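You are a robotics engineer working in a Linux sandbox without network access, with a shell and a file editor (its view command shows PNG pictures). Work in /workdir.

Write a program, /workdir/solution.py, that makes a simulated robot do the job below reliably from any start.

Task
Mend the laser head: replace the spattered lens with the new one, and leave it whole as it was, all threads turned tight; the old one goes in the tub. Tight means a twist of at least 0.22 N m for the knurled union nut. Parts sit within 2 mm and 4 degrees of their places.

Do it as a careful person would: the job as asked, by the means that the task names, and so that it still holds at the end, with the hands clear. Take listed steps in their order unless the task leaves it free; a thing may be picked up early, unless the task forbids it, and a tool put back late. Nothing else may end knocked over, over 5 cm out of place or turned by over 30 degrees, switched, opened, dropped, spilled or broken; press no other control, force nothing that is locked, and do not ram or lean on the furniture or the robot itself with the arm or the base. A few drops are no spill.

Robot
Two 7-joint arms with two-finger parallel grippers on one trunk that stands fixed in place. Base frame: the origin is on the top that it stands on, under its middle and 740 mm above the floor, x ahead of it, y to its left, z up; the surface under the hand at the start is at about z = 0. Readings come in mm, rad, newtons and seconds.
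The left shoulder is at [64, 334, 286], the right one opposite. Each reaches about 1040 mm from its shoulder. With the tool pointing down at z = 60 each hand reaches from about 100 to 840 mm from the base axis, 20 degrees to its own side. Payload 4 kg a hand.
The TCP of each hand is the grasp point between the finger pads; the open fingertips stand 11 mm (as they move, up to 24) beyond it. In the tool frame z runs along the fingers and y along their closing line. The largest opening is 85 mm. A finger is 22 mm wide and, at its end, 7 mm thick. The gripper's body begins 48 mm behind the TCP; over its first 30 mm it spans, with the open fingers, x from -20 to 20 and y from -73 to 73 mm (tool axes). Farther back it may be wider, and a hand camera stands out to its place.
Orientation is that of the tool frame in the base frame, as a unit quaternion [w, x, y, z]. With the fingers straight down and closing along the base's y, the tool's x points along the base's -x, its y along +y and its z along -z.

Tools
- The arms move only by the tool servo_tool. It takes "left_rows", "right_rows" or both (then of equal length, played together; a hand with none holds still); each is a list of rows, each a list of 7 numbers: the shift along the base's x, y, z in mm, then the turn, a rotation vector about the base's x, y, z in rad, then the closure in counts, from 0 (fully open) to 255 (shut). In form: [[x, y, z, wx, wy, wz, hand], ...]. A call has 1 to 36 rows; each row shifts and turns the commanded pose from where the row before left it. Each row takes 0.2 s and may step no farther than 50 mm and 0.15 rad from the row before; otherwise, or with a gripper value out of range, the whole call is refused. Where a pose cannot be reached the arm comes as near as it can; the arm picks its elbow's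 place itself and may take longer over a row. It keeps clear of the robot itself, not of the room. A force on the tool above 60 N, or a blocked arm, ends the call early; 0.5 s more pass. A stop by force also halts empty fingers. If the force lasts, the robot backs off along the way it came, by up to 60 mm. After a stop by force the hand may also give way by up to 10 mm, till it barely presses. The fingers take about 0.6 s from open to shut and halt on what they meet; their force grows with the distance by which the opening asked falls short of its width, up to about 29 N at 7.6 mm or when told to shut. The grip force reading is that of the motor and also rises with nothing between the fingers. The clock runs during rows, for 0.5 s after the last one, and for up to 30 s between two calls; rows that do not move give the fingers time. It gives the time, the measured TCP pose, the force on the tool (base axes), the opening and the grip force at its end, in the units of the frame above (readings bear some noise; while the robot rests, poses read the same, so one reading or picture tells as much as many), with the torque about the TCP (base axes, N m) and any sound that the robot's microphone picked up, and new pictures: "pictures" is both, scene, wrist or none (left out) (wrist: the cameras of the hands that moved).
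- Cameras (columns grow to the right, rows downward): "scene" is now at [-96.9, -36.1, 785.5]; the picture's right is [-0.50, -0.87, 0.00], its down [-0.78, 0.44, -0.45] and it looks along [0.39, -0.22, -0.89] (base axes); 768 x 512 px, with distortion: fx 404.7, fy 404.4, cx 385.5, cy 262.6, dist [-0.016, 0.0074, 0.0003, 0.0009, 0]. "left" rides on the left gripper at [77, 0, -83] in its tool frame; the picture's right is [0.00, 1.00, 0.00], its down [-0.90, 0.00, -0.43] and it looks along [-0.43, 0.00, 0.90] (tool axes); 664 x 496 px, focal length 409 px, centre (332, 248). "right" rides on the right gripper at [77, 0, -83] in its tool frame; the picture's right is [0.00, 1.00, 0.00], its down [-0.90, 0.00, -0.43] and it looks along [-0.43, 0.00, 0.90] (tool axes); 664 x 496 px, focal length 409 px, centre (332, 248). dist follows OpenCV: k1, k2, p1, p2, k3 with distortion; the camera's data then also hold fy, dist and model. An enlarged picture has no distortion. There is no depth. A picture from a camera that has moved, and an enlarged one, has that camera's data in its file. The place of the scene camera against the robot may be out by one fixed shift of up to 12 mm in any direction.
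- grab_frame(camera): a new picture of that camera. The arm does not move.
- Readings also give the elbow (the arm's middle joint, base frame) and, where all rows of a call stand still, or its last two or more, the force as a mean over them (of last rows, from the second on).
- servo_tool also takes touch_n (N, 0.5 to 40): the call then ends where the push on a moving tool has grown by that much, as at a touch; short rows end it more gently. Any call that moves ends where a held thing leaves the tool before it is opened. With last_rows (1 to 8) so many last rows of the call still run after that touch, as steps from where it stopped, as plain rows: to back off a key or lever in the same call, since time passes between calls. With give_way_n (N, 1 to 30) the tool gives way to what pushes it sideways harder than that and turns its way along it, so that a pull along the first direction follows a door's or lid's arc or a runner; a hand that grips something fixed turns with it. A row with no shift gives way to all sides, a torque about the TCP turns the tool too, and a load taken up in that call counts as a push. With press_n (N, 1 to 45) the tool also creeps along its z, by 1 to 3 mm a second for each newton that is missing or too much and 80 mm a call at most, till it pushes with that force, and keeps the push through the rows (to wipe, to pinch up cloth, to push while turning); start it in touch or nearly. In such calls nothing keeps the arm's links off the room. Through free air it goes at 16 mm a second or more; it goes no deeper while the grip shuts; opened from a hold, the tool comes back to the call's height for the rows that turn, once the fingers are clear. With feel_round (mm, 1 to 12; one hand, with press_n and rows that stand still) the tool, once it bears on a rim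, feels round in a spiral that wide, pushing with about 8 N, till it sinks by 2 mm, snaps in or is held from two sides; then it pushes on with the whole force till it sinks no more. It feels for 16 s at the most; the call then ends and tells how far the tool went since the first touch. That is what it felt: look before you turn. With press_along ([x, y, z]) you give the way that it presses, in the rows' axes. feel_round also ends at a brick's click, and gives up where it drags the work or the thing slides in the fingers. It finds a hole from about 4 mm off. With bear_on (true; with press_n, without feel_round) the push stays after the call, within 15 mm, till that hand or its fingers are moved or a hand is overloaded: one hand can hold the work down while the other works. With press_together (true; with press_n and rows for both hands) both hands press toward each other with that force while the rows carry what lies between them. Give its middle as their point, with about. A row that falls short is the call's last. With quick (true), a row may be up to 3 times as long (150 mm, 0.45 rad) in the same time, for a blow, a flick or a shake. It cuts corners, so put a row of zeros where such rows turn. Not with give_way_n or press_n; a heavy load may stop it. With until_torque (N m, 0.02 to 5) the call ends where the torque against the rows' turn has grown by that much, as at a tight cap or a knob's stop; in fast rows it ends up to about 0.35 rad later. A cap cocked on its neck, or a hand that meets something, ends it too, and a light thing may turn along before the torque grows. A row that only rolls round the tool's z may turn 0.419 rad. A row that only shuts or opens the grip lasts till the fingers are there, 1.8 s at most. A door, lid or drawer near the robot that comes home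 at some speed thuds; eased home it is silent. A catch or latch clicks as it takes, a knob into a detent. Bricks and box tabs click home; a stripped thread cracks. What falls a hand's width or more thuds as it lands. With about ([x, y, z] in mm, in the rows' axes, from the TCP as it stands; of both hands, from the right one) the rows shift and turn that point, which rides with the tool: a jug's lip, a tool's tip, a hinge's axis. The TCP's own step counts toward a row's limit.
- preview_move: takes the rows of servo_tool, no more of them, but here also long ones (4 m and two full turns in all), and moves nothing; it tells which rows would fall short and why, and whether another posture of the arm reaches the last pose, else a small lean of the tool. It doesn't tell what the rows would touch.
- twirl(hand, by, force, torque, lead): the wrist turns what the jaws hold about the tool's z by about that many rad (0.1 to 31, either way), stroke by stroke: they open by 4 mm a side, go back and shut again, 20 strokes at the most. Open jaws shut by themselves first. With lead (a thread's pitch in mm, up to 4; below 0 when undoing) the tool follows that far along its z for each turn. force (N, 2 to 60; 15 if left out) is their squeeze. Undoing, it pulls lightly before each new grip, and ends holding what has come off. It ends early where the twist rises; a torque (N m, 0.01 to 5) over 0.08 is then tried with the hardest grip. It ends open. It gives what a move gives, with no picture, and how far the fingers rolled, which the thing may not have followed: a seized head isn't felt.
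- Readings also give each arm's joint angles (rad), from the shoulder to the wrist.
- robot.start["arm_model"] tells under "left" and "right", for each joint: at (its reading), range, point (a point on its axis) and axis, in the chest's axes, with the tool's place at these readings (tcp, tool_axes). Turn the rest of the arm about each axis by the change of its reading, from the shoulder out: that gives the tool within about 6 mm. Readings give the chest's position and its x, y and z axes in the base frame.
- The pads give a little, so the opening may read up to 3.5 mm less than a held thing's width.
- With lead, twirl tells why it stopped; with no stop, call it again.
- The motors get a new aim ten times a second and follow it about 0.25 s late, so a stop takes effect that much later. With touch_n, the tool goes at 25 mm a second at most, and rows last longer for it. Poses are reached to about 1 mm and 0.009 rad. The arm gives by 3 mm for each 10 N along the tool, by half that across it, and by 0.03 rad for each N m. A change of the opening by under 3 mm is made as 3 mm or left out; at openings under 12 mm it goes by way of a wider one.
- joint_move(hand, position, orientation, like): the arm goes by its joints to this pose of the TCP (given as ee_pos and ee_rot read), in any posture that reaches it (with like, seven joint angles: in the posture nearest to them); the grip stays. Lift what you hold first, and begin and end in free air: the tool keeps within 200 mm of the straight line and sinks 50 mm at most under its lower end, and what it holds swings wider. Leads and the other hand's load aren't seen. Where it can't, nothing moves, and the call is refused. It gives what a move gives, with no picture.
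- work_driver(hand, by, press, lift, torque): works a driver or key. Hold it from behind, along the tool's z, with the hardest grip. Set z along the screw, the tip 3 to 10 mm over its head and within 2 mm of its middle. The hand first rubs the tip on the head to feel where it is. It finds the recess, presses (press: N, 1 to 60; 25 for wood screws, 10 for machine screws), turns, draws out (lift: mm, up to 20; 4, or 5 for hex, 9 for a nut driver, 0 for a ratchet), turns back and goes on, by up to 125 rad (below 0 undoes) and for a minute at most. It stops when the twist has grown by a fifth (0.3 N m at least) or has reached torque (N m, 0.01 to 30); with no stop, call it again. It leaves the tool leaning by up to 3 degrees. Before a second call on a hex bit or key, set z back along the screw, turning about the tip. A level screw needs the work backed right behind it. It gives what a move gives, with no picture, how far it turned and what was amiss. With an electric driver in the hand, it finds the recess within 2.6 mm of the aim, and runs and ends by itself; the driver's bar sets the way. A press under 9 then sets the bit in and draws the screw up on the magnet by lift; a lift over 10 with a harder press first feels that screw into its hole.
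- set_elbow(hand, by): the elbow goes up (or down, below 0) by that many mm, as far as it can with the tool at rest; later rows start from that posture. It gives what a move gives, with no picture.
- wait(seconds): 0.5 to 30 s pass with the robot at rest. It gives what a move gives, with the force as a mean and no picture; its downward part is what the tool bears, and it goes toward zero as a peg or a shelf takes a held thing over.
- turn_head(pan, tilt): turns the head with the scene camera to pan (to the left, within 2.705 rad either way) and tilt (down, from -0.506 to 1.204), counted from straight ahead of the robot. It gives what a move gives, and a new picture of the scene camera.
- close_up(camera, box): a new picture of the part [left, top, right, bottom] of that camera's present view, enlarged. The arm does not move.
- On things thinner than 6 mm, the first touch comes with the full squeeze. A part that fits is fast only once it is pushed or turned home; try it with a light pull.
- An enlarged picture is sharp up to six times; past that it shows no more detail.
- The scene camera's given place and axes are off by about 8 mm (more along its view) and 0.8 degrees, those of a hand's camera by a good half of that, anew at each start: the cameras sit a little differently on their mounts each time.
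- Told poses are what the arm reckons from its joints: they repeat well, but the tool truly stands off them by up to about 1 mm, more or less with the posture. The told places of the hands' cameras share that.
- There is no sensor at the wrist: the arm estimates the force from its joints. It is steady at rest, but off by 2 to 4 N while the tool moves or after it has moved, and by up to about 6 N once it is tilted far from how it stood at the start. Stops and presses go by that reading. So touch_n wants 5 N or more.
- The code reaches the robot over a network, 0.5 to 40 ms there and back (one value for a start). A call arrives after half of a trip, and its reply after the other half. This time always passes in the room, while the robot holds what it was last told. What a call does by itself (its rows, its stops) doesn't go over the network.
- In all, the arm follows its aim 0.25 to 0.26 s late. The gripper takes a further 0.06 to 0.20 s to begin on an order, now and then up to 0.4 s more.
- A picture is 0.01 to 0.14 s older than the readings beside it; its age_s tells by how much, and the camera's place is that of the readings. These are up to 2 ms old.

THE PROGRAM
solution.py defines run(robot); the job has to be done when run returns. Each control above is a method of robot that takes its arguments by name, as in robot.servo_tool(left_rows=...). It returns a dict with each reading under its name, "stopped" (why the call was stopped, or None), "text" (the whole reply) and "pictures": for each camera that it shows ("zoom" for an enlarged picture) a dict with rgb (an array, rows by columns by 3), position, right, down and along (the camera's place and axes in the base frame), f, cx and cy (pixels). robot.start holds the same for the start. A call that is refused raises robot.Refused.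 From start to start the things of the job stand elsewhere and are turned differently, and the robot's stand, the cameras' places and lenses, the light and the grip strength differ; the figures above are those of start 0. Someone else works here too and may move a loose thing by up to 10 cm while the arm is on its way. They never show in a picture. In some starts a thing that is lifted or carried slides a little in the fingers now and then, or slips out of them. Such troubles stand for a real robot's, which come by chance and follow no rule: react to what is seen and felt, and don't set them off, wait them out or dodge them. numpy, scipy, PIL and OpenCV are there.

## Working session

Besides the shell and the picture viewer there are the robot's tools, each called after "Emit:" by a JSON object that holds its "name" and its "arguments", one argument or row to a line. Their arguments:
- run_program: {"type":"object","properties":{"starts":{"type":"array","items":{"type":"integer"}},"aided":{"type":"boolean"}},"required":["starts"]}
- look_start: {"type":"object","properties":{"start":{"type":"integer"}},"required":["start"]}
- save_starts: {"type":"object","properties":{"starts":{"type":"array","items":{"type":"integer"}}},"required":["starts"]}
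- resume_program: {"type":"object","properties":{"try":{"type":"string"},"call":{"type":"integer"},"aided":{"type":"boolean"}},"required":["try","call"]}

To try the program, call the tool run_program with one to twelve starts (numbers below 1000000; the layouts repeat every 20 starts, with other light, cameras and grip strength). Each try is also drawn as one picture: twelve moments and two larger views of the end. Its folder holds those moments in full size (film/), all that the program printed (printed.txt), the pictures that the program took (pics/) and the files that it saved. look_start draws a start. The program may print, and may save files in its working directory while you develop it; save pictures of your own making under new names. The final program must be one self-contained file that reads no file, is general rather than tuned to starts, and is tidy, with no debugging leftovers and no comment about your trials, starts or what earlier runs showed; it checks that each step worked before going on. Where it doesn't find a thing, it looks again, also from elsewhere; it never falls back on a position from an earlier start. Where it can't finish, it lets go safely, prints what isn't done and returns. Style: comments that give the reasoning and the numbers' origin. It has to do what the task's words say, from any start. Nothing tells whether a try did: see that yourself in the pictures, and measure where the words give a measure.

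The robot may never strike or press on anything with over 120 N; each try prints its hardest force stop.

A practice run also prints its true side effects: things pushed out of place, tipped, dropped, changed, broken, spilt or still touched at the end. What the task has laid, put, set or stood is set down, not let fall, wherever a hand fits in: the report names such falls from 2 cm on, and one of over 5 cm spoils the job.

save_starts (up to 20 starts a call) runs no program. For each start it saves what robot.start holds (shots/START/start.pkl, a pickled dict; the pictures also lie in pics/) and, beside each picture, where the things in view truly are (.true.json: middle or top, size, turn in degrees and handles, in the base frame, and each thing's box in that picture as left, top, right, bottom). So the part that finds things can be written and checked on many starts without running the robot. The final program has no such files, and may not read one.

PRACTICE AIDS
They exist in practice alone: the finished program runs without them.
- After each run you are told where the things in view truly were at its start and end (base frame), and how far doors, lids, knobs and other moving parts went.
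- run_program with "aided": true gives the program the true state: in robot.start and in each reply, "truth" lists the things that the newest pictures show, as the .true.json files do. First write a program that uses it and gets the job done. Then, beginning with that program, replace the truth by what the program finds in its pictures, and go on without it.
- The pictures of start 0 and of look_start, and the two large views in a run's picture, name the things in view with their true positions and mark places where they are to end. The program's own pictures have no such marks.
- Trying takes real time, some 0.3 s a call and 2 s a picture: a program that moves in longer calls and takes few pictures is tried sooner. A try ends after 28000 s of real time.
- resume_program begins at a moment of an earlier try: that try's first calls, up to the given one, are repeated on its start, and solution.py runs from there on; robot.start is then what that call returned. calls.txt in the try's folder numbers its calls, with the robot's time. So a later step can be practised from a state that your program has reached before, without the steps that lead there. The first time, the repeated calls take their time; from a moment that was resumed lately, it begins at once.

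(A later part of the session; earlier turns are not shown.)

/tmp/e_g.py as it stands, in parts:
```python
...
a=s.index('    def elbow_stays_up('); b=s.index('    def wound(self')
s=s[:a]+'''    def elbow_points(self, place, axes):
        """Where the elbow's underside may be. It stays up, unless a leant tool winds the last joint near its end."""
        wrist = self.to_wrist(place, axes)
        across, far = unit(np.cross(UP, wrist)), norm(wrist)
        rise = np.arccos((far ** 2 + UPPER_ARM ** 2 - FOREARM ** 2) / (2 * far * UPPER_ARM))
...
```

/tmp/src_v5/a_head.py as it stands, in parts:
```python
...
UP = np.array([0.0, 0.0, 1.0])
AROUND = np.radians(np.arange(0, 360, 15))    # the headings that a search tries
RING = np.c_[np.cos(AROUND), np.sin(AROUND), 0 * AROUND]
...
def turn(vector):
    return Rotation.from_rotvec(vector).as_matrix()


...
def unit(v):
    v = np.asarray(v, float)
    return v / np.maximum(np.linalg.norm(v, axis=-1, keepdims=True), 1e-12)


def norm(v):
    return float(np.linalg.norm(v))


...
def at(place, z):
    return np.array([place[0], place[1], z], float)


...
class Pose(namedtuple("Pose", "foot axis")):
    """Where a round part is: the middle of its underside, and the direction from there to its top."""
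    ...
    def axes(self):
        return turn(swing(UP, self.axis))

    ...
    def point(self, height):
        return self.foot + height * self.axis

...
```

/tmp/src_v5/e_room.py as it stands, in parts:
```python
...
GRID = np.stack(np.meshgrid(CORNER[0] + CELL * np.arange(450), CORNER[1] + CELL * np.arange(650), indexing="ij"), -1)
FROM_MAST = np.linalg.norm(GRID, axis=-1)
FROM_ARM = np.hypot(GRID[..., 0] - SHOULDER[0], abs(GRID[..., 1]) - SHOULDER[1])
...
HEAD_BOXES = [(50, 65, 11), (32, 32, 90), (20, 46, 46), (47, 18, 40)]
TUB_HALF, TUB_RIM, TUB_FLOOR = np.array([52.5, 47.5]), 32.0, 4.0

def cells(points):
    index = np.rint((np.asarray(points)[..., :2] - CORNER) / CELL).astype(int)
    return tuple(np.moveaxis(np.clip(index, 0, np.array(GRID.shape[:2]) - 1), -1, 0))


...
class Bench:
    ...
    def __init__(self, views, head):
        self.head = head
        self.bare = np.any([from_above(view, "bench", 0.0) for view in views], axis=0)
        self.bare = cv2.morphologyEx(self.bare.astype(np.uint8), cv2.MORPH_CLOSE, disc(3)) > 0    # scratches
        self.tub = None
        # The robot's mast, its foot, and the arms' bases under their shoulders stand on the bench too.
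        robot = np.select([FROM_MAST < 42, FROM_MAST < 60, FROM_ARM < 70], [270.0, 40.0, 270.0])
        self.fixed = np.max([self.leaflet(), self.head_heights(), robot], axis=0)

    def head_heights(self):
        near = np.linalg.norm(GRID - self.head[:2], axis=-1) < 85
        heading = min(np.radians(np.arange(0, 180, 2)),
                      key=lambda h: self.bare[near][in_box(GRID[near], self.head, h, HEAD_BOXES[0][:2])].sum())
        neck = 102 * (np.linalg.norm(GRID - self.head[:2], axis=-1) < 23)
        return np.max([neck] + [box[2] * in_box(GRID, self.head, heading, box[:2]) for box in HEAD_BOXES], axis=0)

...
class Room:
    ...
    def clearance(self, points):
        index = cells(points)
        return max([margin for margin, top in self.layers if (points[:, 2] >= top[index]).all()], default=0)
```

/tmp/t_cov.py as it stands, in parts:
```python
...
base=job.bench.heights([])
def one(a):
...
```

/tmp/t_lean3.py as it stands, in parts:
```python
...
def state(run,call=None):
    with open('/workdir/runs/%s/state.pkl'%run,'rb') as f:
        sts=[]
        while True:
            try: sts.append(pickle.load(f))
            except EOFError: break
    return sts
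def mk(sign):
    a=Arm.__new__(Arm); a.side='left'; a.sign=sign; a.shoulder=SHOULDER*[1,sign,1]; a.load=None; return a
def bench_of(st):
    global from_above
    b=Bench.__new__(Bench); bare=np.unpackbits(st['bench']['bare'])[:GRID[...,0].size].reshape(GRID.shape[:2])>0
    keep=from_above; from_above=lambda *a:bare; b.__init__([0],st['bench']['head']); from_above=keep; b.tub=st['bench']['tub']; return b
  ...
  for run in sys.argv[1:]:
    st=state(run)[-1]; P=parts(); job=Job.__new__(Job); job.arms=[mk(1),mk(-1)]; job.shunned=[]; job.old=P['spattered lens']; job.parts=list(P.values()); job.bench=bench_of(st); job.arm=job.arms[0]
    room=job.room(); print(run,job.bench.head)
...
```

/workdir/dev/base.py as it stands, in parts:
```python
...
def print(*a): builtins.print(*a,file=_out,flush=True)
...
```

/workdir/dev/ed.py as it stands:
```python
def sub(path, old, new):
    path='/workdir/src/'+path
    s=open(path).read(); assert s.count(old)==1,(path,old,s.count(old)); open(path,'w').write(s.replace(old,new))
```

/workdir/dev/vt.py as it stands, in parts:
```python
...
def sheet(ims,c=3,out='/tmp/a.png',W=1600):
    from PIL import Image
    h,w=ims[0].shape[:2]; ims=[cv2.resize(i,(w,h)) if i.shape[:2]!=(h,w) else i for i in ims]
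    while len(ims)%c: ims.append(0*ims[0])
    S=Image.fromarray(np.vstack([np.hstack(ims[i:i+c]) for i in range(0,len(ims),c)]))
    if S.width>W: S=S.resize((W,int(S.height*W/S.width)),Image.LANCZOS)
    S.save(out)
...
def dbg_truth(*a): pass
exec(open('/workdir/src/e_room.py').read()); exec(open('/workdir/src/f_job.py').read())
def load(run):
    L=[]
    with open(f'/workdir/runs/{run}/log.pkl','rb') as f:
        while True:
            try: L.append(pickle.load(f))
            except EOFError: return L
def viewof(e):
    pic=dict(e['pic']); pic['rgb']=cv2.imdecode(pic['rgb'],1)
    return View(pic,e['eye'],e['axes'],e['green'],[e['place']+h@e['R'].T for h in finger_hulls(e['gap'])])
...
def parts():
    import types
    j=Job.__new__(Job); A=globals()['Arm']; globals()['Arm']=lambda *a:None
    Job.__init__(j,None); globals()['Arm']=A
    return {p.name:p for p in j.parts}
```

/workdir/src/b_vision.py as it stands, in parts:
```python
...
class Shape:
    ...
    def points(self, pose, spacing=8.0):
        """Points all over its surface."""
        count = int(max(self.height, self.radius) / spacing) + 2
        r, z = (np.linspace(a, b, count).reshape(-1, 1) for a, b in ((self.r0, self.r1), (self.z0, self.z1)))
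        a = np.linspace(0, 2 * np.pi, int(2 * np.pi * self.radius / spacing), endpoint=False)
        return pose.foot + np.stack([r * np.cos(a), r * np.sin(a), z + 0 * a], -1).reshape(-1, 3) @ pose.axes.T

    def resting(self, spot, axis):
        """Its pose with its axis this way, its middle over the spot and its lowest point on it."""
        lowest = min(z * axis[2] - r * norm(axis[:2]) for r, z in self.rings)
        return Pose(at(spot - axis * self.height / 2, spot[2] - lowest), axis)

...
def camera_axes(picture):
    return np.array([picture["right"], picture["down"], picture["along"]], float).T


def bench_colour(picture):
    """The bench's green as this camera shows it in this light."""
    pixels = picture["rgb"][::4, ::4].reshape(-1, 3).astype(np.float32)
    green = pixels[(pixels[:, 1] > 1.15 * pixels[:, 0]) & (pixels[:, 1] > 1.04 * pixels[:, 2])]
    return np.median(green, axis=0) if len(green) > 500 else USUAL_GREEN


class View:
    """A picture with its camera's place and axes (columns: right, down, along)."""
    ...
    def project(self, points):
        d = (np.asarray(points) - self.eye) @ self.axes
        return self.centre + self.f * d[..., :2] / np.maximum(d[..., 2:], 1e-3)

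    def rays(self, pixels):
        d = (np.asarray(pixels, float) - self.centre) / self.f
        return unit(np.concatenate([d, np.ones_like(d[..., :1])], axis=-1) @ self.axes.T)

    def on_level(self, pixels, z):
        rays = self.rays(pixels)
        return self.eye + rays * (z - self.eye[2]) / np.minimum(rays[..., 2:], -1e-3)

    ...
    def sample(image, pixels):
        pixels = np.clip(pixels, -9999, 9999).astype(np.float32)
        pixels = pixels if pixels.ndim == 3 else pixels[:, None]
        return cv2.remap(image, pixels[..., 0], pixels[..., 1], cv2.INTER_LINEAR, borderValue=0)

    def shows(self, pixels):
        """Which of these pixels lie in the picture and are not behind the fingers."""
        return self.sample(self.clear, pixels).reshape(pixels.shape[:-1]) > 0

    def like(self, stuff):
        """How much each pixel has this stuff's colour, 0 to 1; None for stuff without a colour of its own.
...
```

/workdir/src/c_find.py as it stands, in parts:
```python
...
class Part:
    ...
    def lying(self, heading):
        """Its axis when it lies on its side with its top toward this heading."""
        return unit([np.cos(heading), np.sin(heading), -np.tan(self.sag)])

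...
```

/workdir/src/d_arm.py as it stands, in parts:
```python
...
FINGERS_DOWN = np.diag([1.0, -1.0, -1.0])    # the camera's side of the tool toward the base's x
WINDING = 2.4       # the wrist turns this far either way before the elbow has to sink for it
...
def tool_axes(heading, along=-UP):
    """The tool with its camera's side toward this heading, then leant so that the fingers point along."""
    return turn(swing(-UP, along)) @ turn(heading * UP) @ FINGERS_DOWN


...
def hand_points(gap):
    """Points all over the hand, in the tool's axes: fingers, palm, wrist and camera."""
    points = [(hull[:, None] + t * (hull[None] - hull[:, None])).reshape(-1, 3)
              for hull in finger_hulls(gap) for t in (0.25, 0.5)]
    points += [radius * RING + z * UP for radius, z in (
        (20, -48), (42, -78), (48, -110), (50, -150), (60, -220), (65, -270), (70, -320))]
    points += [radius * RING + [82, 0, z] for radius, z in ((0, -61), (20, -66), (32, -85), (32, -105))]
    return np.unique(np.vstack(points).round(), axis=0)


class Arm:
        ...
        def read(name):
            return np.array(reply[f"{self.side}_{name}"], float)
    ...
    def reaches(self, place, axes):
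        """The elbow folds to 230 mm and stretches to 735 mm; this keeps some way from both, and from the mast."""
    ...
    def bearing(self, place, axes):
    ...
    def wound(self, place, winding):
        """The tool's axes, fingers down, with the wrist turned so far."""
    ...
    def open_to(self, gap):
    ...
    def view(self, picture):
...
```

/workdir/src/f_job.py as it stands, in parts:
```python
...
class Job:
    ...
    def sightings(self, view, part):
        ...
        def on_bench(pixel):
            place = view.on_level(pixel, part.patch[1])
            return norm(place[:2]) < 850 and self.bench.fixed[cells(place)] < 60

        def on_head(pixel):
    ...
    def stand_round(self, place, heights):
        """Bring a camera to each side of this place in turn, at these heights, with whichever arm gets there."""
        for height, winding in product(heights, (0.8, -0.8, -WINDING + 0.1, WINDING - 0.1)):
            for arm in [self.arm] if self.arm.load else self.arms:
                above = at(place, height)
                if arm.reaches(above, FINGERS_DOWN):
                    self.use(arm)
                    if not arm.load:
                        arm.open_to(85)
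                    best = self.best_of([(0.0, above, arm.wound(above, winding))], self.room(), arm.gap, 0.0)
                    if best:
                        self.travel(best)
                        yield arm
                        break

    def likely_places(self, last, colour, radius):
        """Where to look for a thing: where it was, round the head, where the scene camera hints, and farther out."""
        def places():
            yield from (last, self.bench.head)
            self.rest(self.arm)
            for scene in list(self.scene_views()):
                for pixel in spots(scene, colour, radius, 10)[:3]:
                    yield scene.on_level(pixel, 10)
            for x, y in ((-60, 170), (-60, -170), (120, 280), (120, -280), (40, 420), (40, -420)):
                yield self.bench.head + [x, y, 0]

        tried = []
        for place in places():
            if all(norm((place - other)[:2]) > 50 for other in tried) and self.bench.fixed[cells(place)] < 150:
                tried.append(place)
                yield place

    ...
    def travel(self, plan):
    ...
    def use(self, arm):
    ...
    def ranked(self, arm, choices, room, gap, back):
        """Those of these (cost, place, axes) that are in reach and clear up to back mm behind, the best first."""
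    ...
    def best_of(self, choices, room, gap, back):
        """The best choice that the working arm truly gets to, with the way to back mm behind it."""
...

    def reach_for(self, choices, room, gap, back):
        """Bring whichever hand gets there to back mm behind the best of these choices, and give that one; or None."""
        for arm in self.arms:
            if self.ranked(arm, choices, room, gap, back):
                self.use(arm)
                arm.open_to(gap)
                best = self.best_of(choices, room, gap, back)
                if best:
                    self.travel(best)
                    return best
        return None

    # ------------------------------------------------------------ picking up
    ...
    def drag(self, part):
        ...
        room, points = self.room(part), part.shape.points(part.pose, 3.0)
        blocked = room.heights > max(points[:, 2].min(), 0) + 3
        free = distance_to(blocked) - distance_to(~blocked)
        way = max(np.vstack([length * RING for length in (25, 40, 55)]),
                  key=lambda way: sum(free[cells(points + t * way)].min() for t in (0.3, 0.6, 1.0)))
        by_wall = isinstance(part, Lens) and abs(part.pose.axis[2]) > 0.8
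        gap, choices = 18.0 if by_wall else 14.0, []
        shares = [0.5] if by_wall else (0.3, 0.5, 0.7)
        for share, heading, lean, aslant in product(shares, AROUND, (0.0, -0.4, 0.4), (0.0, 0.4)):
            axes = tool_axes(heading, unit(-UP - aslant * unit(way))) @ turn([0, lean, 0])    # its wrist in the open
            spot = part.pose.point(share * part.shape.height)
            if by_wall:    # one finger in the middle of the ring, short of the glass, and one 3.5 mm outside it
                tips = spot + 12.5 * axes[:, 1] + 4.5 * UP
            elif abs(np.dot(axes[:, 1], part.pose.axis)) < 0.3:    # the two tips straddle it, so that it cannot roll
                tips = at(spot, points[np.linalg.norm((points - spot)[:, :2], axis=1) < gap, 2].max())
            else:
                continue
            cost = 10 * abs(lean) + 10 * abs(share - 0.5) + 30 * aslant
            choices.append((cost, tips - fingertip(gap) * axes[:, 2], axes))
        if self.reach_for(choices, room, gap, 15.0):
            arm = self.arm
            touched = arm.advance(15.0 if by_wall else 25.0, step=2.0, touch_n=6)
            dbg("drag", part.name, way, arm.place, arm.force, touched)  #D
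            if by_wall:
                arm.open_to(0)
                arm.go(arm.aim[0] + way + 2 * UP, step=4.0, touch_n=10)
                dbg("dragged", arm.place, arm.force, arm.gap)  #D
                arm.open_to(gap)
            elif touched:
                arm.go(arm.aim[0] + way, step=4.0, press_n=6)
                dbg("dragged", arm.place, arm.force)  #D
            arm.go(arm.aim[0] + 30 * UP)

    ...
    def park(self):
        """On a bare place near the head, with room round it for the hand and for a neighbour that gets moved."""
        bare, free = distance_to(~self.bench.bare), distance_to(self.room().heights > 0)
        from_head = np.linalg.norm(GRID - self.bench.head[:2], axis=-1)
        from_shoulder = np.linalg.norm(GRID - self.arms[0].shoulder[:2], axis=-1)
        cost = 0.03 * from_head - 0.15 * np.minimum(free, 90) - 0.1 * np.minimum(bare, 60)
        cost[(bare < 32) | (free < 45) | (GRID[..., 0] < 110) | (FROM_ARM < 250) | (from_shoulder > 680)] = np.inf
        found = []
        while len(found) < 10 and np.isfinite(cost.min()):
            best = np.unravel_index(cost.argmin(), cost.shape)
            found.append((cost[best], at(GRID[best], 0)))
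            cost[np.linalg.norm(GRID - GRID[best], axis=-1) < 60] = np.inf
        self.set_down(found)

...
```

View /tmp/a.png

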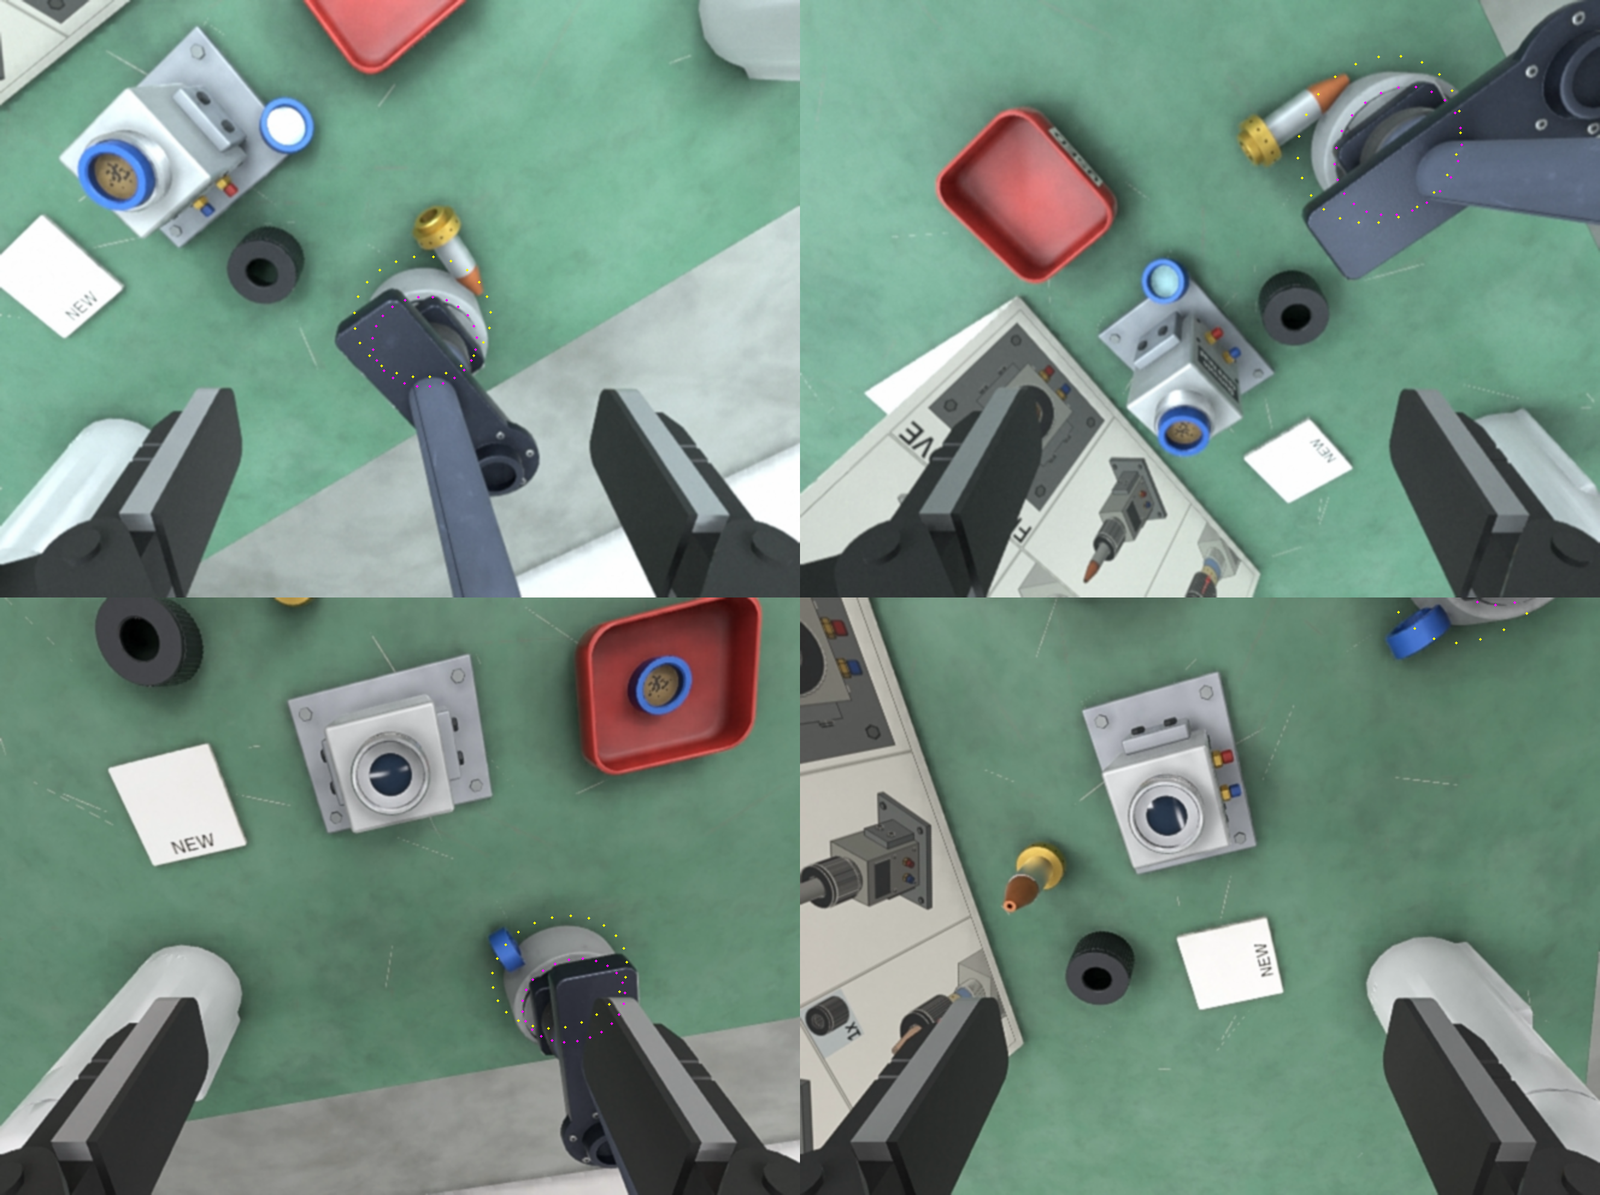

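```bash
cd /workdir; cat > /tmp/t_m2.py <<'E'
exec(open('/workdir/dev/vt.py').read())
L1=load('040_start1012'); L2=load('040_start1014')
V=[viewof(L1[24]),viewof(L1[25]),viewof(L2[36]),viewof(L2[37])]
k=1600/2656*2
def px(i,u,v): return np.array([(u-800*(i%2))/k,(v-597.5*(i//2))/k])
def tri(obs):
    A=np.zeros((3,3));b=np.zeros(3)
    for i,u,v in obs:
        r=V[i].rays(px(i,u,v)); W=np.eye(3)-np.outer(r,r); A+=W; b+=W@V[i].eye
    p=np.linalg.solve(A,b); return p,[norm(V[i].project(p)-px(i,u,v)) for i,u,v in obs]
print('A',tri([(0,340,335),(1,1352,277),(2,553,984)]))
print('B',tri([(0,387,299),(1,1310,215),(2,634,969)]))
print('pole',tri([(0,436,402),(1,1445,172)]))
print('back hub',tri([(0,500,467),(1,1585,75)]))
for i,u,v in ((0,170,597),(0,799,208),(2,190,1118),(2,799,1015)): print('edge',V[i].on_level(px(i,u,v),0))
for i,u,v in ((0,420,268),(0,488,340),(0,378,285),(1,1312,150),(1,1395,72),(2,570,926),(2,610,945)): print('foot',[round(norm(V[i].on_level(px(i,u,v),z)[:2]),1) for z in (0,15,30,45)])
# bench extents from scene pictures
import glob
for f in sorted(glob.glob('/workdir/shots/*/start.pkl'))[:20]:
    s=pickle.load(open(f,'rb')); p=s['pictures']['scene']; v=View(p,np.array(p['position']),camera_axes(p),bench_colour(p))
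    X,Y=np.meshgrid(np.arange(-300,1000,5.),np.arange(-1100,1100,5.),indexing='ij'); P=np.dstack([X,Y,0*X]); q=v.project(P)
    g=(v.sample(v.like('bench'),q)>0.5)&v.shows(q)&((P-v.eye)@v.axes[:,2]>100)
    g=cv2.morphologyEx(g.astype(np.uint8),cv2.MORPH_OPEN,np.ones((7,7))); n,lab,st,_=cv2.connectedComponentsWithStats(g)
    m=np.isin(lab,[l for l in np.unique(lab[60:170,120:320]) if l])
    print(f.split('/')[-2],X[m].min(),X[m].max(),Y[m].min(),Y[m].max())
E
python3 /tmp/t_m2.py
```

```text
A (array([ 68.86,  24.67, 100.25]), [4.049598169159553, 2.4031189086953124, 2.9745338225165523])
B (array([ 70.73, -23.47, 104.83]), [4.5835300480974475, 3.8599232907299155, 1.923302743333626])
pole (array([  0.69,  -5.52, 120.87]), [0.5299947058402277, 0.6674650129106441])
back hub (array([-71.01,  -7.99, 123.58]), [0.918527649494976, 1.380024037820053])
edge [-119.22  466.1     0.  ]
edge [-102.51 -297.08    0.  ]
edge [-93.17 395.94   0.  ]
edge [ -95.38 -215.02    0.  ]
foot [49.1, 55.2, 61.4, 67.5]
foot [63.4, 58.0, 53.7, 50.7]
foot [50.6, 54.8, 59.5, 64.6]
foot [48.9, 52.0, 55.2, 58.6]
foot [49.7, 49.8, 50.5, 51.7]
foot [49.7, 57.6, 66.1, 74.9]
foot [51.2, 51.9, 55.0, 60.1]
0 -35.0 825.0 -760.0 535.0
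1 -60.0 785.0 -610.0 685.0
10 -35.0 820.0 -610.0 685.0
11 -65.0 775.0 -640.0 655.0
12 -100.0 745.0 -580.0 705.0
13 -150.0 695.0 -670.0 620.0
14 -95.0 770.0 -550.0 770.0
15 -45.0 820.0 -720.0 595.0
16 -45.0 795.0 -695.0 590.0
17 -95.0 770.0 -620.0 690.0
18 -65.0 760.0 -600.0 620.0
19 -40.0 820.0 -710.0 600.0
2 -50.0 805.0 -595.0 690.0
3 -60.0 775.0 -550.0 725.0
4 -50.0 805.0 -595.0 705.0
5 -50.0 805.0 -605.0 705.0
6 -100.0 730.0 -600.0 690.0
7 -100.0 755.0 -570.0 720.0
8 -140.0 705.0 -640.0 655.0
9 -50.0 810.0 -625.0 675.0
```

```bash
cd /workdir; cat dev/x10.py; grep -n "wound(" src/*.py | cut -c1-160
```

```text
SCEN = None
def _run(robot):
    job = restore(robot, '024_start3', 176); arm = job.arm
    arm.aim = arm.place, arm.axes; job.nozzle.pose = Pose(np.array([140., -84, 0]), UP)
    dbg('joints', arm.joints, arm.place, 'right', job.arms[1].joints, job.arms[1].place)
    arm.rested = job.arms[1].joints * [-1, 1, -1, 1, -1, 1, -1]
    try:
        job.rest(arm)
    except Setback as why: dbg('rest failed', why)
    dbg('joints', arm.joints, arm.place, arm.winding(*arm.aim), arm.elbow)
    arm.go(np.array([280., 100, 300]), arm.wound(np.array([280., 100, 300]), 1.0))
    dbg('joints', arm.joints, arm.place, arm.winding(*arm.aim), arm.elbow)
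src/d_arm.py:111:    def wound(self, place, winding):
src/f_job.py:67:                    arm.go(at(foot, HIGH), arm.wound(foot, -WINDING))
src/f_job.py:82:        arm.go(at(head, HIGH), arm.wound(head, -WINDING))
src/f_job.py:221:                    best = self.best_of([(0.0, above, arm.wound(above, winding))], self.room(), arm.gap, 0.0)
src/f_job.py:302:        over_head = [(at(self.bench.head, HIGH), arm.wound(self.bench.head, 0.0))]
src/f_job.py:332:        goal = place, arm.wound(place, 0.0)
src/f_job.py:611:        axes = arm.wound(pose.foot, WINDING - 0.4 if part is self.nut else 0.0)
src/f_job.py:685:        self.go_to(at(arm.head, 225), arm.wound(arm.head, winding))
```

```bash
cd /workdir; cat > /tmp/e3.py <<'E'
exec(open('/workdir/dev/ed.py').read())
sub('d_arm.py','''    def wound(self, place, winding):
        """The tool's axes, fingers down, with the wrist turned so far."""
        return tool_axes(self.bearing(place, FINGERS_DOWN) + winding)
''','''    def wound(self, place, winding, along=-UP):
        """The tool's axes with the wrist turned so far and the fingers pointing this way."""
        return tool_axes(self.bearing(place, tool_axes(0.0, along)) + winding, along)
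''')
sub('f_job.py','''        """Bring a camera to each side of this place in turn, at these heights, with whichever arm gets there."""
        for height, winding in product(heights, (0.8, -0.8, -WINDING + 0.1, WINDING - 0.1)):
            for arm in [self.arm] if self.arm.load else self.arms:
                above = at(place, height)
                if arm.reaches(above, FINGERS_DOWN):
                    self.use(arm)
                    if not arm.load:
                        arm.open_to(85)
                    best = self.best_of([(0.0, above, arm.wound(above, winding))], self.room(), arm.gap, 0.0)
                    if best:
                        self.travel(best)
                        yield arm
                        break
''','''        """Bring a camera to each side of this place in turn, at these heights, with whichever arm gets there.

        Where there is no room straight above, as beside the mast, the fingers point at it aslant.
        """
        slants = [-UP[None]] + [unit(slant * RING[::3] - UP) for slant in (0.35, 0.7)]
        for height, winding in product(heights, (0.8, -0.8, -WINDING + 0.1, WINDING - 0.1)):
            room = self.room()
            for ways, arm in product(slants, [self.arm] if self.arm.load else self.arms):
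                places, gap = place + ways * (height - place[2]) / ways[:, 2:], arm.gap if arm.load else 85.0
                choices = [(0.0, above, arm.wound(above, winding, way)) for above, way in zip(places, ways)]
                if self.reach_with(arm, choices, room, gap, 0.0):
                    yield arm
                    break
''')
sub('f_job.py','''    def reach_for(self, choices, room, gap, back):
        """Bring whichever hand gets there to back mm behind the best of these choices, and give that one; or None."""
        for arm in self.arms:
            if self.ranked(arm, choices, room, gap, back):
                self.use(arm)
                arm.open_to(gap)
                best = self.best_of(choices, room, gap, back)
                if best:
                    self.travel(best)
                    return best
        return None
''','''    def reach_with(self, arm, choices, room, gap, back):
        """Bring this hand to back mm behind the best of these choices, and give that one; or None."""
        if not self.ranked(arm, choices, room, gap, back):
            return None
        self.use(arm)
        if not arm.load:
            arm.open_to(gap)
        best = self.best_of(choices, room, gap, back)
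        if best:
            self.travel(best)
        return best

    def reach_for(self, *where):
        """The same with whichever hand gets there."""
        return next(filter(None, (self.reach_with(arm, *where) for arm in self.arms)), None)
''')
sub('f_job.py','''            place = view.on_level(pixel, part.patch[1])
            return norm(place[:2]) < 850 and self.bench.fixed[cells(place)] < 60
''','''            return self.bench.may_bear(view.on_level(pixel, part.patch[1]), 60)
''')
sub('f_job.py','''for other in tried) and self.bench.fixed[cells(place)] < 150:''','''for other in tried) and self.bench.may_bear(place, 150):''')
sub('e_room.py','''        robot = np.select([FROM_MAST < 42, FROM_MAST < 60, FROM_ARM < 70], [270.0, 40.0, 270.0])
''','''        robot = np.select([FROM_MAST < 25, FROM_MAST < 42, FROM_MAST < 50, FROM_ARM < 70], [270.0, 120.0, 35.0, 270.0])
''')
sub('e_room.py','''    def head_heights(self):
''','''    def may_bear(self, place, height):
        """Whether a place lies within the bench's edges, with nothing fixed there above this height."""
        return -60 < place[0] < 780 and abs(place[1]) < 640 and self.fixed[cells(place)] < height

    def head_heights(self):
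''')
sub('e_room.py','''TUB_HALF, TUB_RIM''','''LEDGE = np.array([[-110, -27, 98], [71, 27, 125]])    # corners of the plate that overhangs the mast's foot
TUB_HALF, TUB_RIM''')
sub('e_room.py','''        index = cells(points)
        return max([margin for margin, top in self.layers if (points[:, 2] >= top[index]).all()], default=0)
''','''        index, from_ledge = cells(points), np.maximum(LEDGE[0] - points, points - LEDGE[1]).max(axis=1).min()
        return max([margin for margin, top in self.layers
                    if margin <= from_ledge and (points[:, 2] >= top[index]).all()], default=0)
''')
sub('d_arm.py','''    points += [radius * RING + z * UP for radius, z in (
        (20, -48), (42, -78), (48, -110), (50, -150), (60, -220), (65, -270), (70, -320))]
''','''    back = np.r_[48, 78:330:24]
    radii = np.interp(back, [48, 78, 110, 150, 220, 320], [20, 42, 48, 50, 60, 70])
    points += [radius * RING - z * UP for radius, z in zip(radii, back)]
''')
E
python3 /tmp/e3.py
cat > /tmp/t_cov2.py <<'E'
src=open('/tmp/t_cov.py').read().split('rng=np')[0]; exec(src)
rng=np.random.default_rng(1); import collections
def touching(n,k):
    part=P[n]; a=rng.uniform(-1.9,1.9); h=rng.uniform(0,6.28); axis=UP if k==0 else part.lying(h)
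    for r in np.arange(40,130,1.):
        pose=part.shape.resting(np.array([r*np.cos(a),r*np.sin(a),0]),axis); pts=part.shape.points(pose,4)
        if not (pts[:,2]+0.5<base[cells(pts)]).any(): return (n,r*np.cos(a),r*np.sin(a),k,h)
for n in ('new lens','nozzle','union nut'):
    for k in (0,1):
        R=[one(touching(n,k)) for _ in range(24)]; R=[r for r in R if r]
        print(n,k,dict(collections.Counter(g for a,g in R)),[(int(a[1]),int(a[2])) for a,g in R if g=='X'])
E
time OMP_NUM_THREADS=1 python3 /tmp/t_cov2.py 040_start1014
```

```text
new lens 0 {'g': 20, 'd': 4} []
new lens 1 {'d': 10, 's': 11, 'X': 2, 'g': 1} [(18, 60), (54, 42)]
nozzle 0 {'g': 23, 'd': 1} []
nozzle 1 {'X': 7, 'g': 13, 'd': 2, 's': 2} [(68, 1), (63, 5), (55, 33), (-20, 91), (37, 51), (-21, -80), (-30, 90)]
union nut 0 {'g': 22, 'd': 2} []
union nut 1 {'g': 16, 's': 3, 'X': 1, 'd': 4} [(75, -20)]
real	0m49.164s
user	0m48.540s
sys	0m0.544s
```

```bash
cd /workdir; cat > /tmp/e4.py <<'E'
exec(open('/workdir/dev/ed.py').read())
sub('f_job.py','''        for share, heading, lean, aslant in product(shares, AROUND, (0.0, -0.4, 0.4), (0.0, 0.4)):
            axes = tool_axes(heading, unit(-UP - aslant * unit(way))) @ turn([0, lean, 0])    # its wrist in the open
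            spot = part.pose.point(share * part.shape.height)
''','''        for share, heading, lean, slant in product(shares, AROUND, (0.0, -0.4, 0.4), (0.0, 0.4, 0.9)):
            axes = tool_axes(heading, unit(-UP - slant * unit(way))) @ turn([0, lean, 0])    # its wrist in the open
            spot, cost = part.pose.point(share * part.shape.height), 10 * abs(lean) + 10 * abs(share - 0.5) + 30 * slant
''')
sub('f_job.py','''            elif abs(np.dot(axes[:, 1], part.pose.axis)) < 0.3:    # the two tips straddle it, so that it cannot roll
                tips = at(spot, points[np.linalg.norm((points - spot)[:, :2], axis=1) < gap, 2].max())
            else:
                continue
            cost = 10 * abs(lean) + 10 * abs(share - 0.5) + 30 * aslant
''','''            else:    # best with the two tips astride it, so that it cannot roll
                tips = at(spot, points[np.linalg.norm((points - spot)[:, :2], axis=1) < gap, 2].max())
                cost += 30 * abs(np.dot(axes[:, 1], part.pose.axis))
''')
sub('f_job.py','''step=4.0, press_n=6)''','''step=4.0, press_n=6, press_along=[0, 0, -1])''')
E
python3 /tmp/e4.py; time OMP_NUM_THREADS=1 python3 /tmp/t_cov2.py 040_start1014;  time OMP_NUM_THREADS=1 python3 /tmp/t_cov.py 039_start7
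```

```text
new lens 0 {'g': 20, 'd': 4} []
new lens 1 {'d': 10, 's': 13, 'g': 1} []
nozzle 0 {'g': 23, 'd': 1} []
nozzle 1 {'s': 9, 'g': 13, 'd': 2} []
union nut 0 {'g': 22, 'd': 2} []
union nut 1 {'g': 16, 's': 5, 'd': 3} []
new lens 0 {'g': 34} []
new lens 1 {'g': 21, 's': 4, 'd': 6} [('s', 377, -8), ('s', 157, 378), ('s', 390, -23), ('s', 388, -2)]
nozzle 0 {'g': 35} []
nozzle 1 {'g': 29, 'd': 3, 's': 1} [('s', 164, 358)]
union nut 0 {'g': 28, 'd': 1, 's': 1} [('s', 457, -24)]
union nut 1 {'g': 16, 'd': 5, 's': 1} [('s', 453, -27)]
[224.76 100.45   0.  ] (array([ 243.19, -107.75]), np.float64(1.8844169678234073))
(('union nut', 441, -42, 1, 0.23374982659727137), 'd')
real	1m12.108s
user	1m11.539s
sys	0m0.548s

real	1m0.524s
user	1m0.171s
sys	0m0.325s
```

```bash
cd /workdir; cat > /tmp/t_park.py <<'E'
__name__='x'
exec(open('/tmp/t_lean3.py').read())
import glob,re,os
runs={}
for f in sorted(glob.glob('/workdir/runs/*/state.pkl')):
    r=f.split('/')[-2]; s=int(r.split('start')[1])%20
    if len(state(r))>3 and state(r)[0]['call']<70 and state(r)[0]['call']>40: runs[s]=r
ims=[]
for s in sorted(runs):
    st=state(runs[s])[0]; P=parts(); job=Job.__new__(Job); job.arms=[mk(1),mk(-1)]; job.shunned=[]; job.old=P['spattered lens']; job.parts=list(P.values()); job.bench=bench_of(st); job.arm=job.arms[0]
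    for n,(pose,seated) in st['parts'].items(): P[n].pose=pose and Pose(*pose)
    chosen=[]
    for name in ('union nut','nozzle'):
        part=P[name]; got=[]; job.set_down=lambda f:got.extend(f); job.arm.load=part; job.park(); job.arm.load=None
        part.pose=Pose(got[0][1],UP); chosen.append(got[0][1][:2].astype(int).tolist())
    print(s,job.bench.head[:2].round(),chosen)
    h=job.room().heights; im=np.dstack([np.clip(h*3,0,255),job.bench.bare*90+np.clip(h,0,160),np.clip(h,0,255)]).astype(np.uint8)
    for c in chosen: cv2.circle(im,tuple(int(v) for v in cells(np.array(c))[::-1]),8,(255,255,0),-1)
    im=np.ascontiguousarray(im[::-1,::-1]); cv2.putText(im,str(s),(10,30),0,1,(255,255,255),2); ims.append(im)
sheet(ims,4)
E
python3 /tmp/t_park.py
```

```text
0 [ 275. -100.] [[136, -94], [410, -184]]
1 [275.  49.] [[136, 16], [412, -24]]
3 [275. 100.] [[136, 94], [136, -22]]
4 [274.  50.] [[134, 50], [308, 204]]
7 [225. 100.] [[114, -20], [338, -50]]
8 [175.   0.] [[310, -176], [292, -80]]
9 [275.  50.] [[136, 50], [140, -66]]
10 [276.  49.] [[138, -20], [372, 224]]
11 [275.  -0.] [[136, 22], [414, -60]]
12 [225.  50.] [[110, 50], [110, -64]]
13 [175.  -0.] [[278, 136], [300, 250]]
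14 [225. 100.] [[328, 236], [344, 136]]
15 [276. -50.] [[414, -50], [136, -50]]
16 [275. -50.] [[136, -50], [414, -50]]
17 [225.  50.] [[364, 50], [358, -66]]
18 [275.  50.] [[146, 96], [140, -94]]
19 [276. -50.] [[136, -50], [152, 66]]
```

View /tmp/a.png

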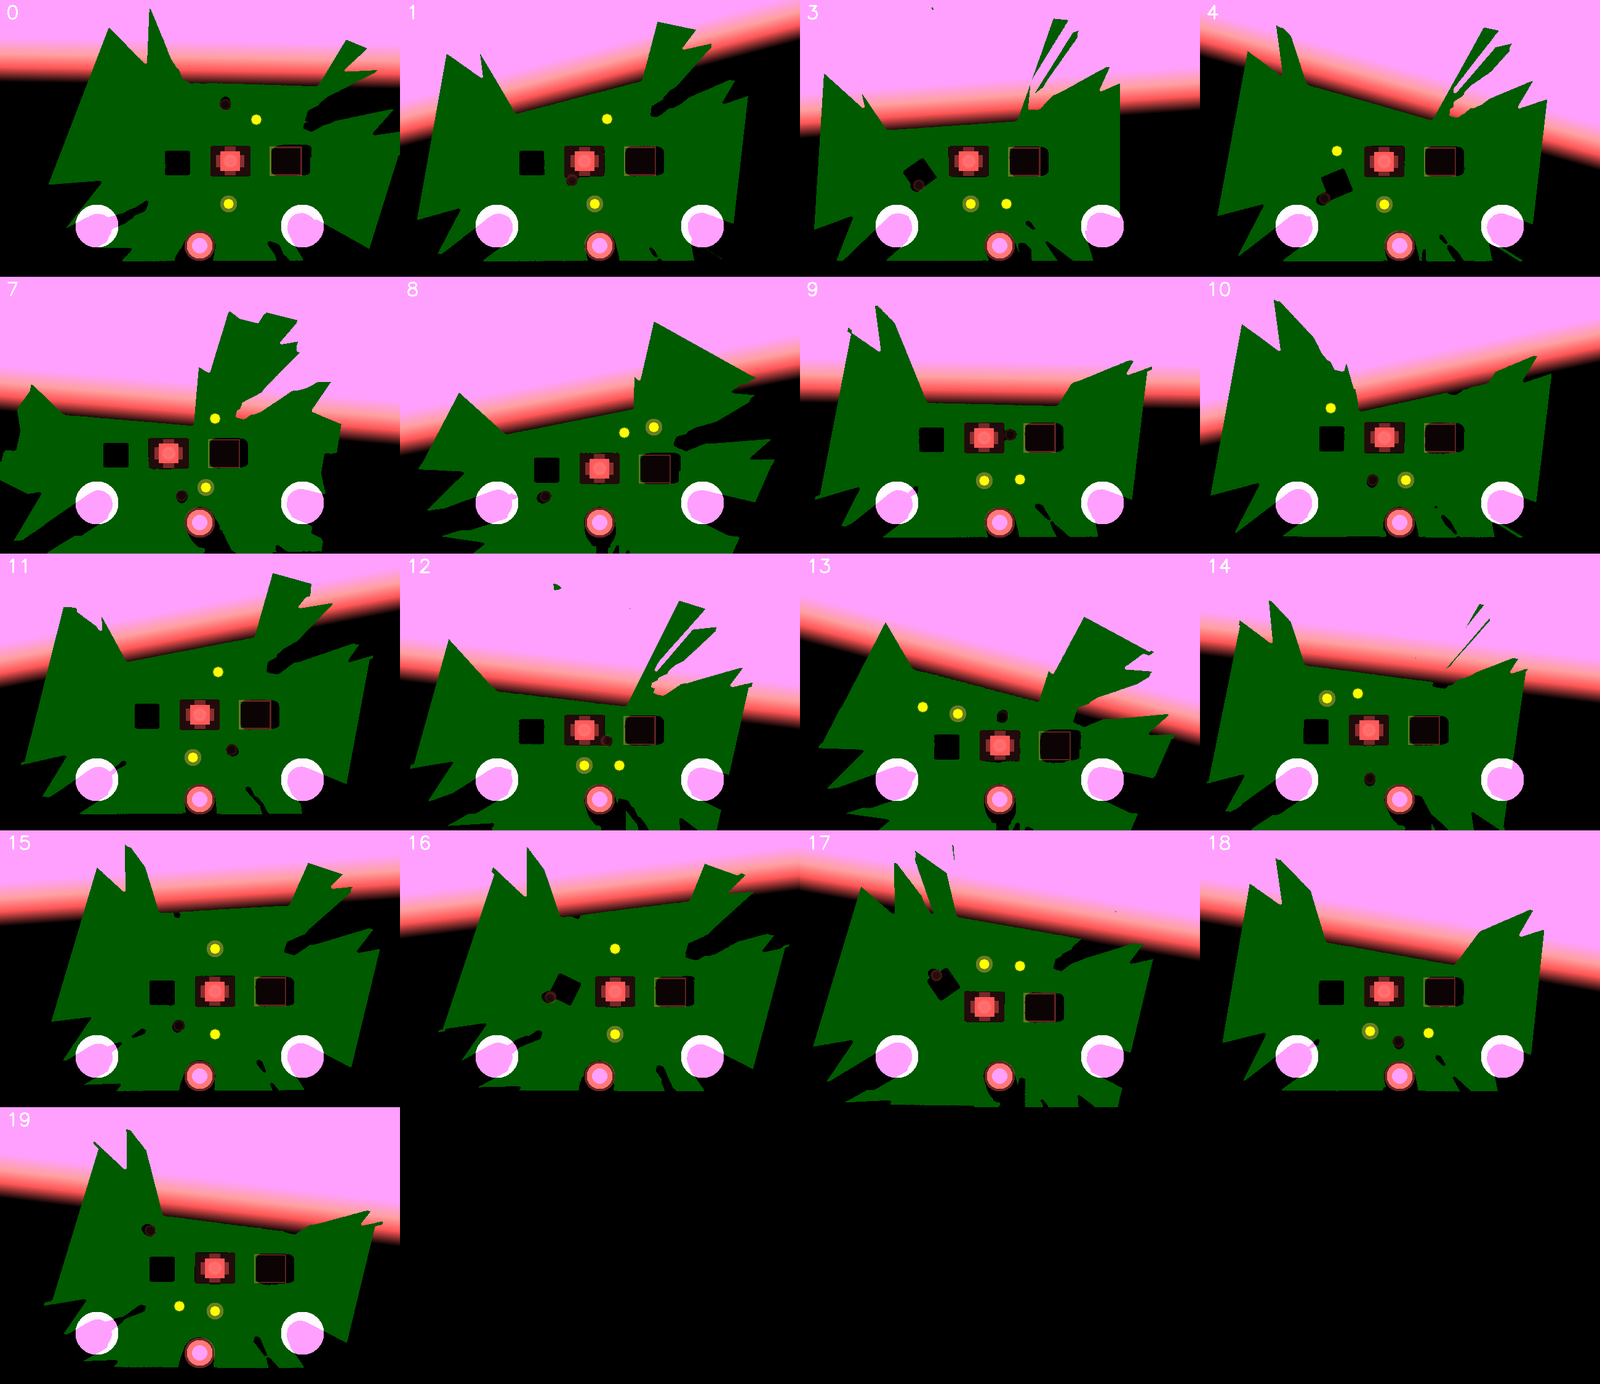

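```bash
cd /workdir; cat > /tmp/e5.py <<'E'
exec(open('/workdir/dev/ed.py').read())
sub('f_job.py','''- 0.1 * np.minimum(bare, 60)
''','''- 0.1 * np.minimum(bare, 60)
        cost += 0.07 * np.maximum(260 - GRID[..., 0], 0)    # round parts are kept from the mast and the bench's edge
''')
E
python3 /tmp/e5.py; python3 /tmp/t_park.py
```

```text
0 [ 275. -100.] [[410, -184], [398, 16]]
1 [275.  49.] [[412, -24], [400, 78]]
3 [275. 100.] [[302, 414], [382, -198]]
4 [274.  50.] [[308, 204], [396, 142]]
7 [225. 100.] [[338, -50], [488, -128]]
8 [175.   0.] [[310, -176], [292, -80]]
9 [275.  50.] [[340, 310], [308, -272]]
10 [276.  49.] [[372, 224], [314, 328]]
11 [275.  -0.] [[414, -60], [370, 142]]
12 [225.  50.] [[302, 414], [284, 160]]
13 [175.  -0.] [[278, 136], [300, 250]]
14 [225. 100.] [[328, 236], [344, 136]]
15 [276. -50.] [[414, -50], [398, 66]]
16 [275. -50.] [[414, -50], [398, 66]]
17 [225.  50.] [[364, 50], [358, -66]]
18 [275.  50.] [[362, 290], [350, 184]]
19 [276. -50.] [[368, 72], [288, 222]]
```

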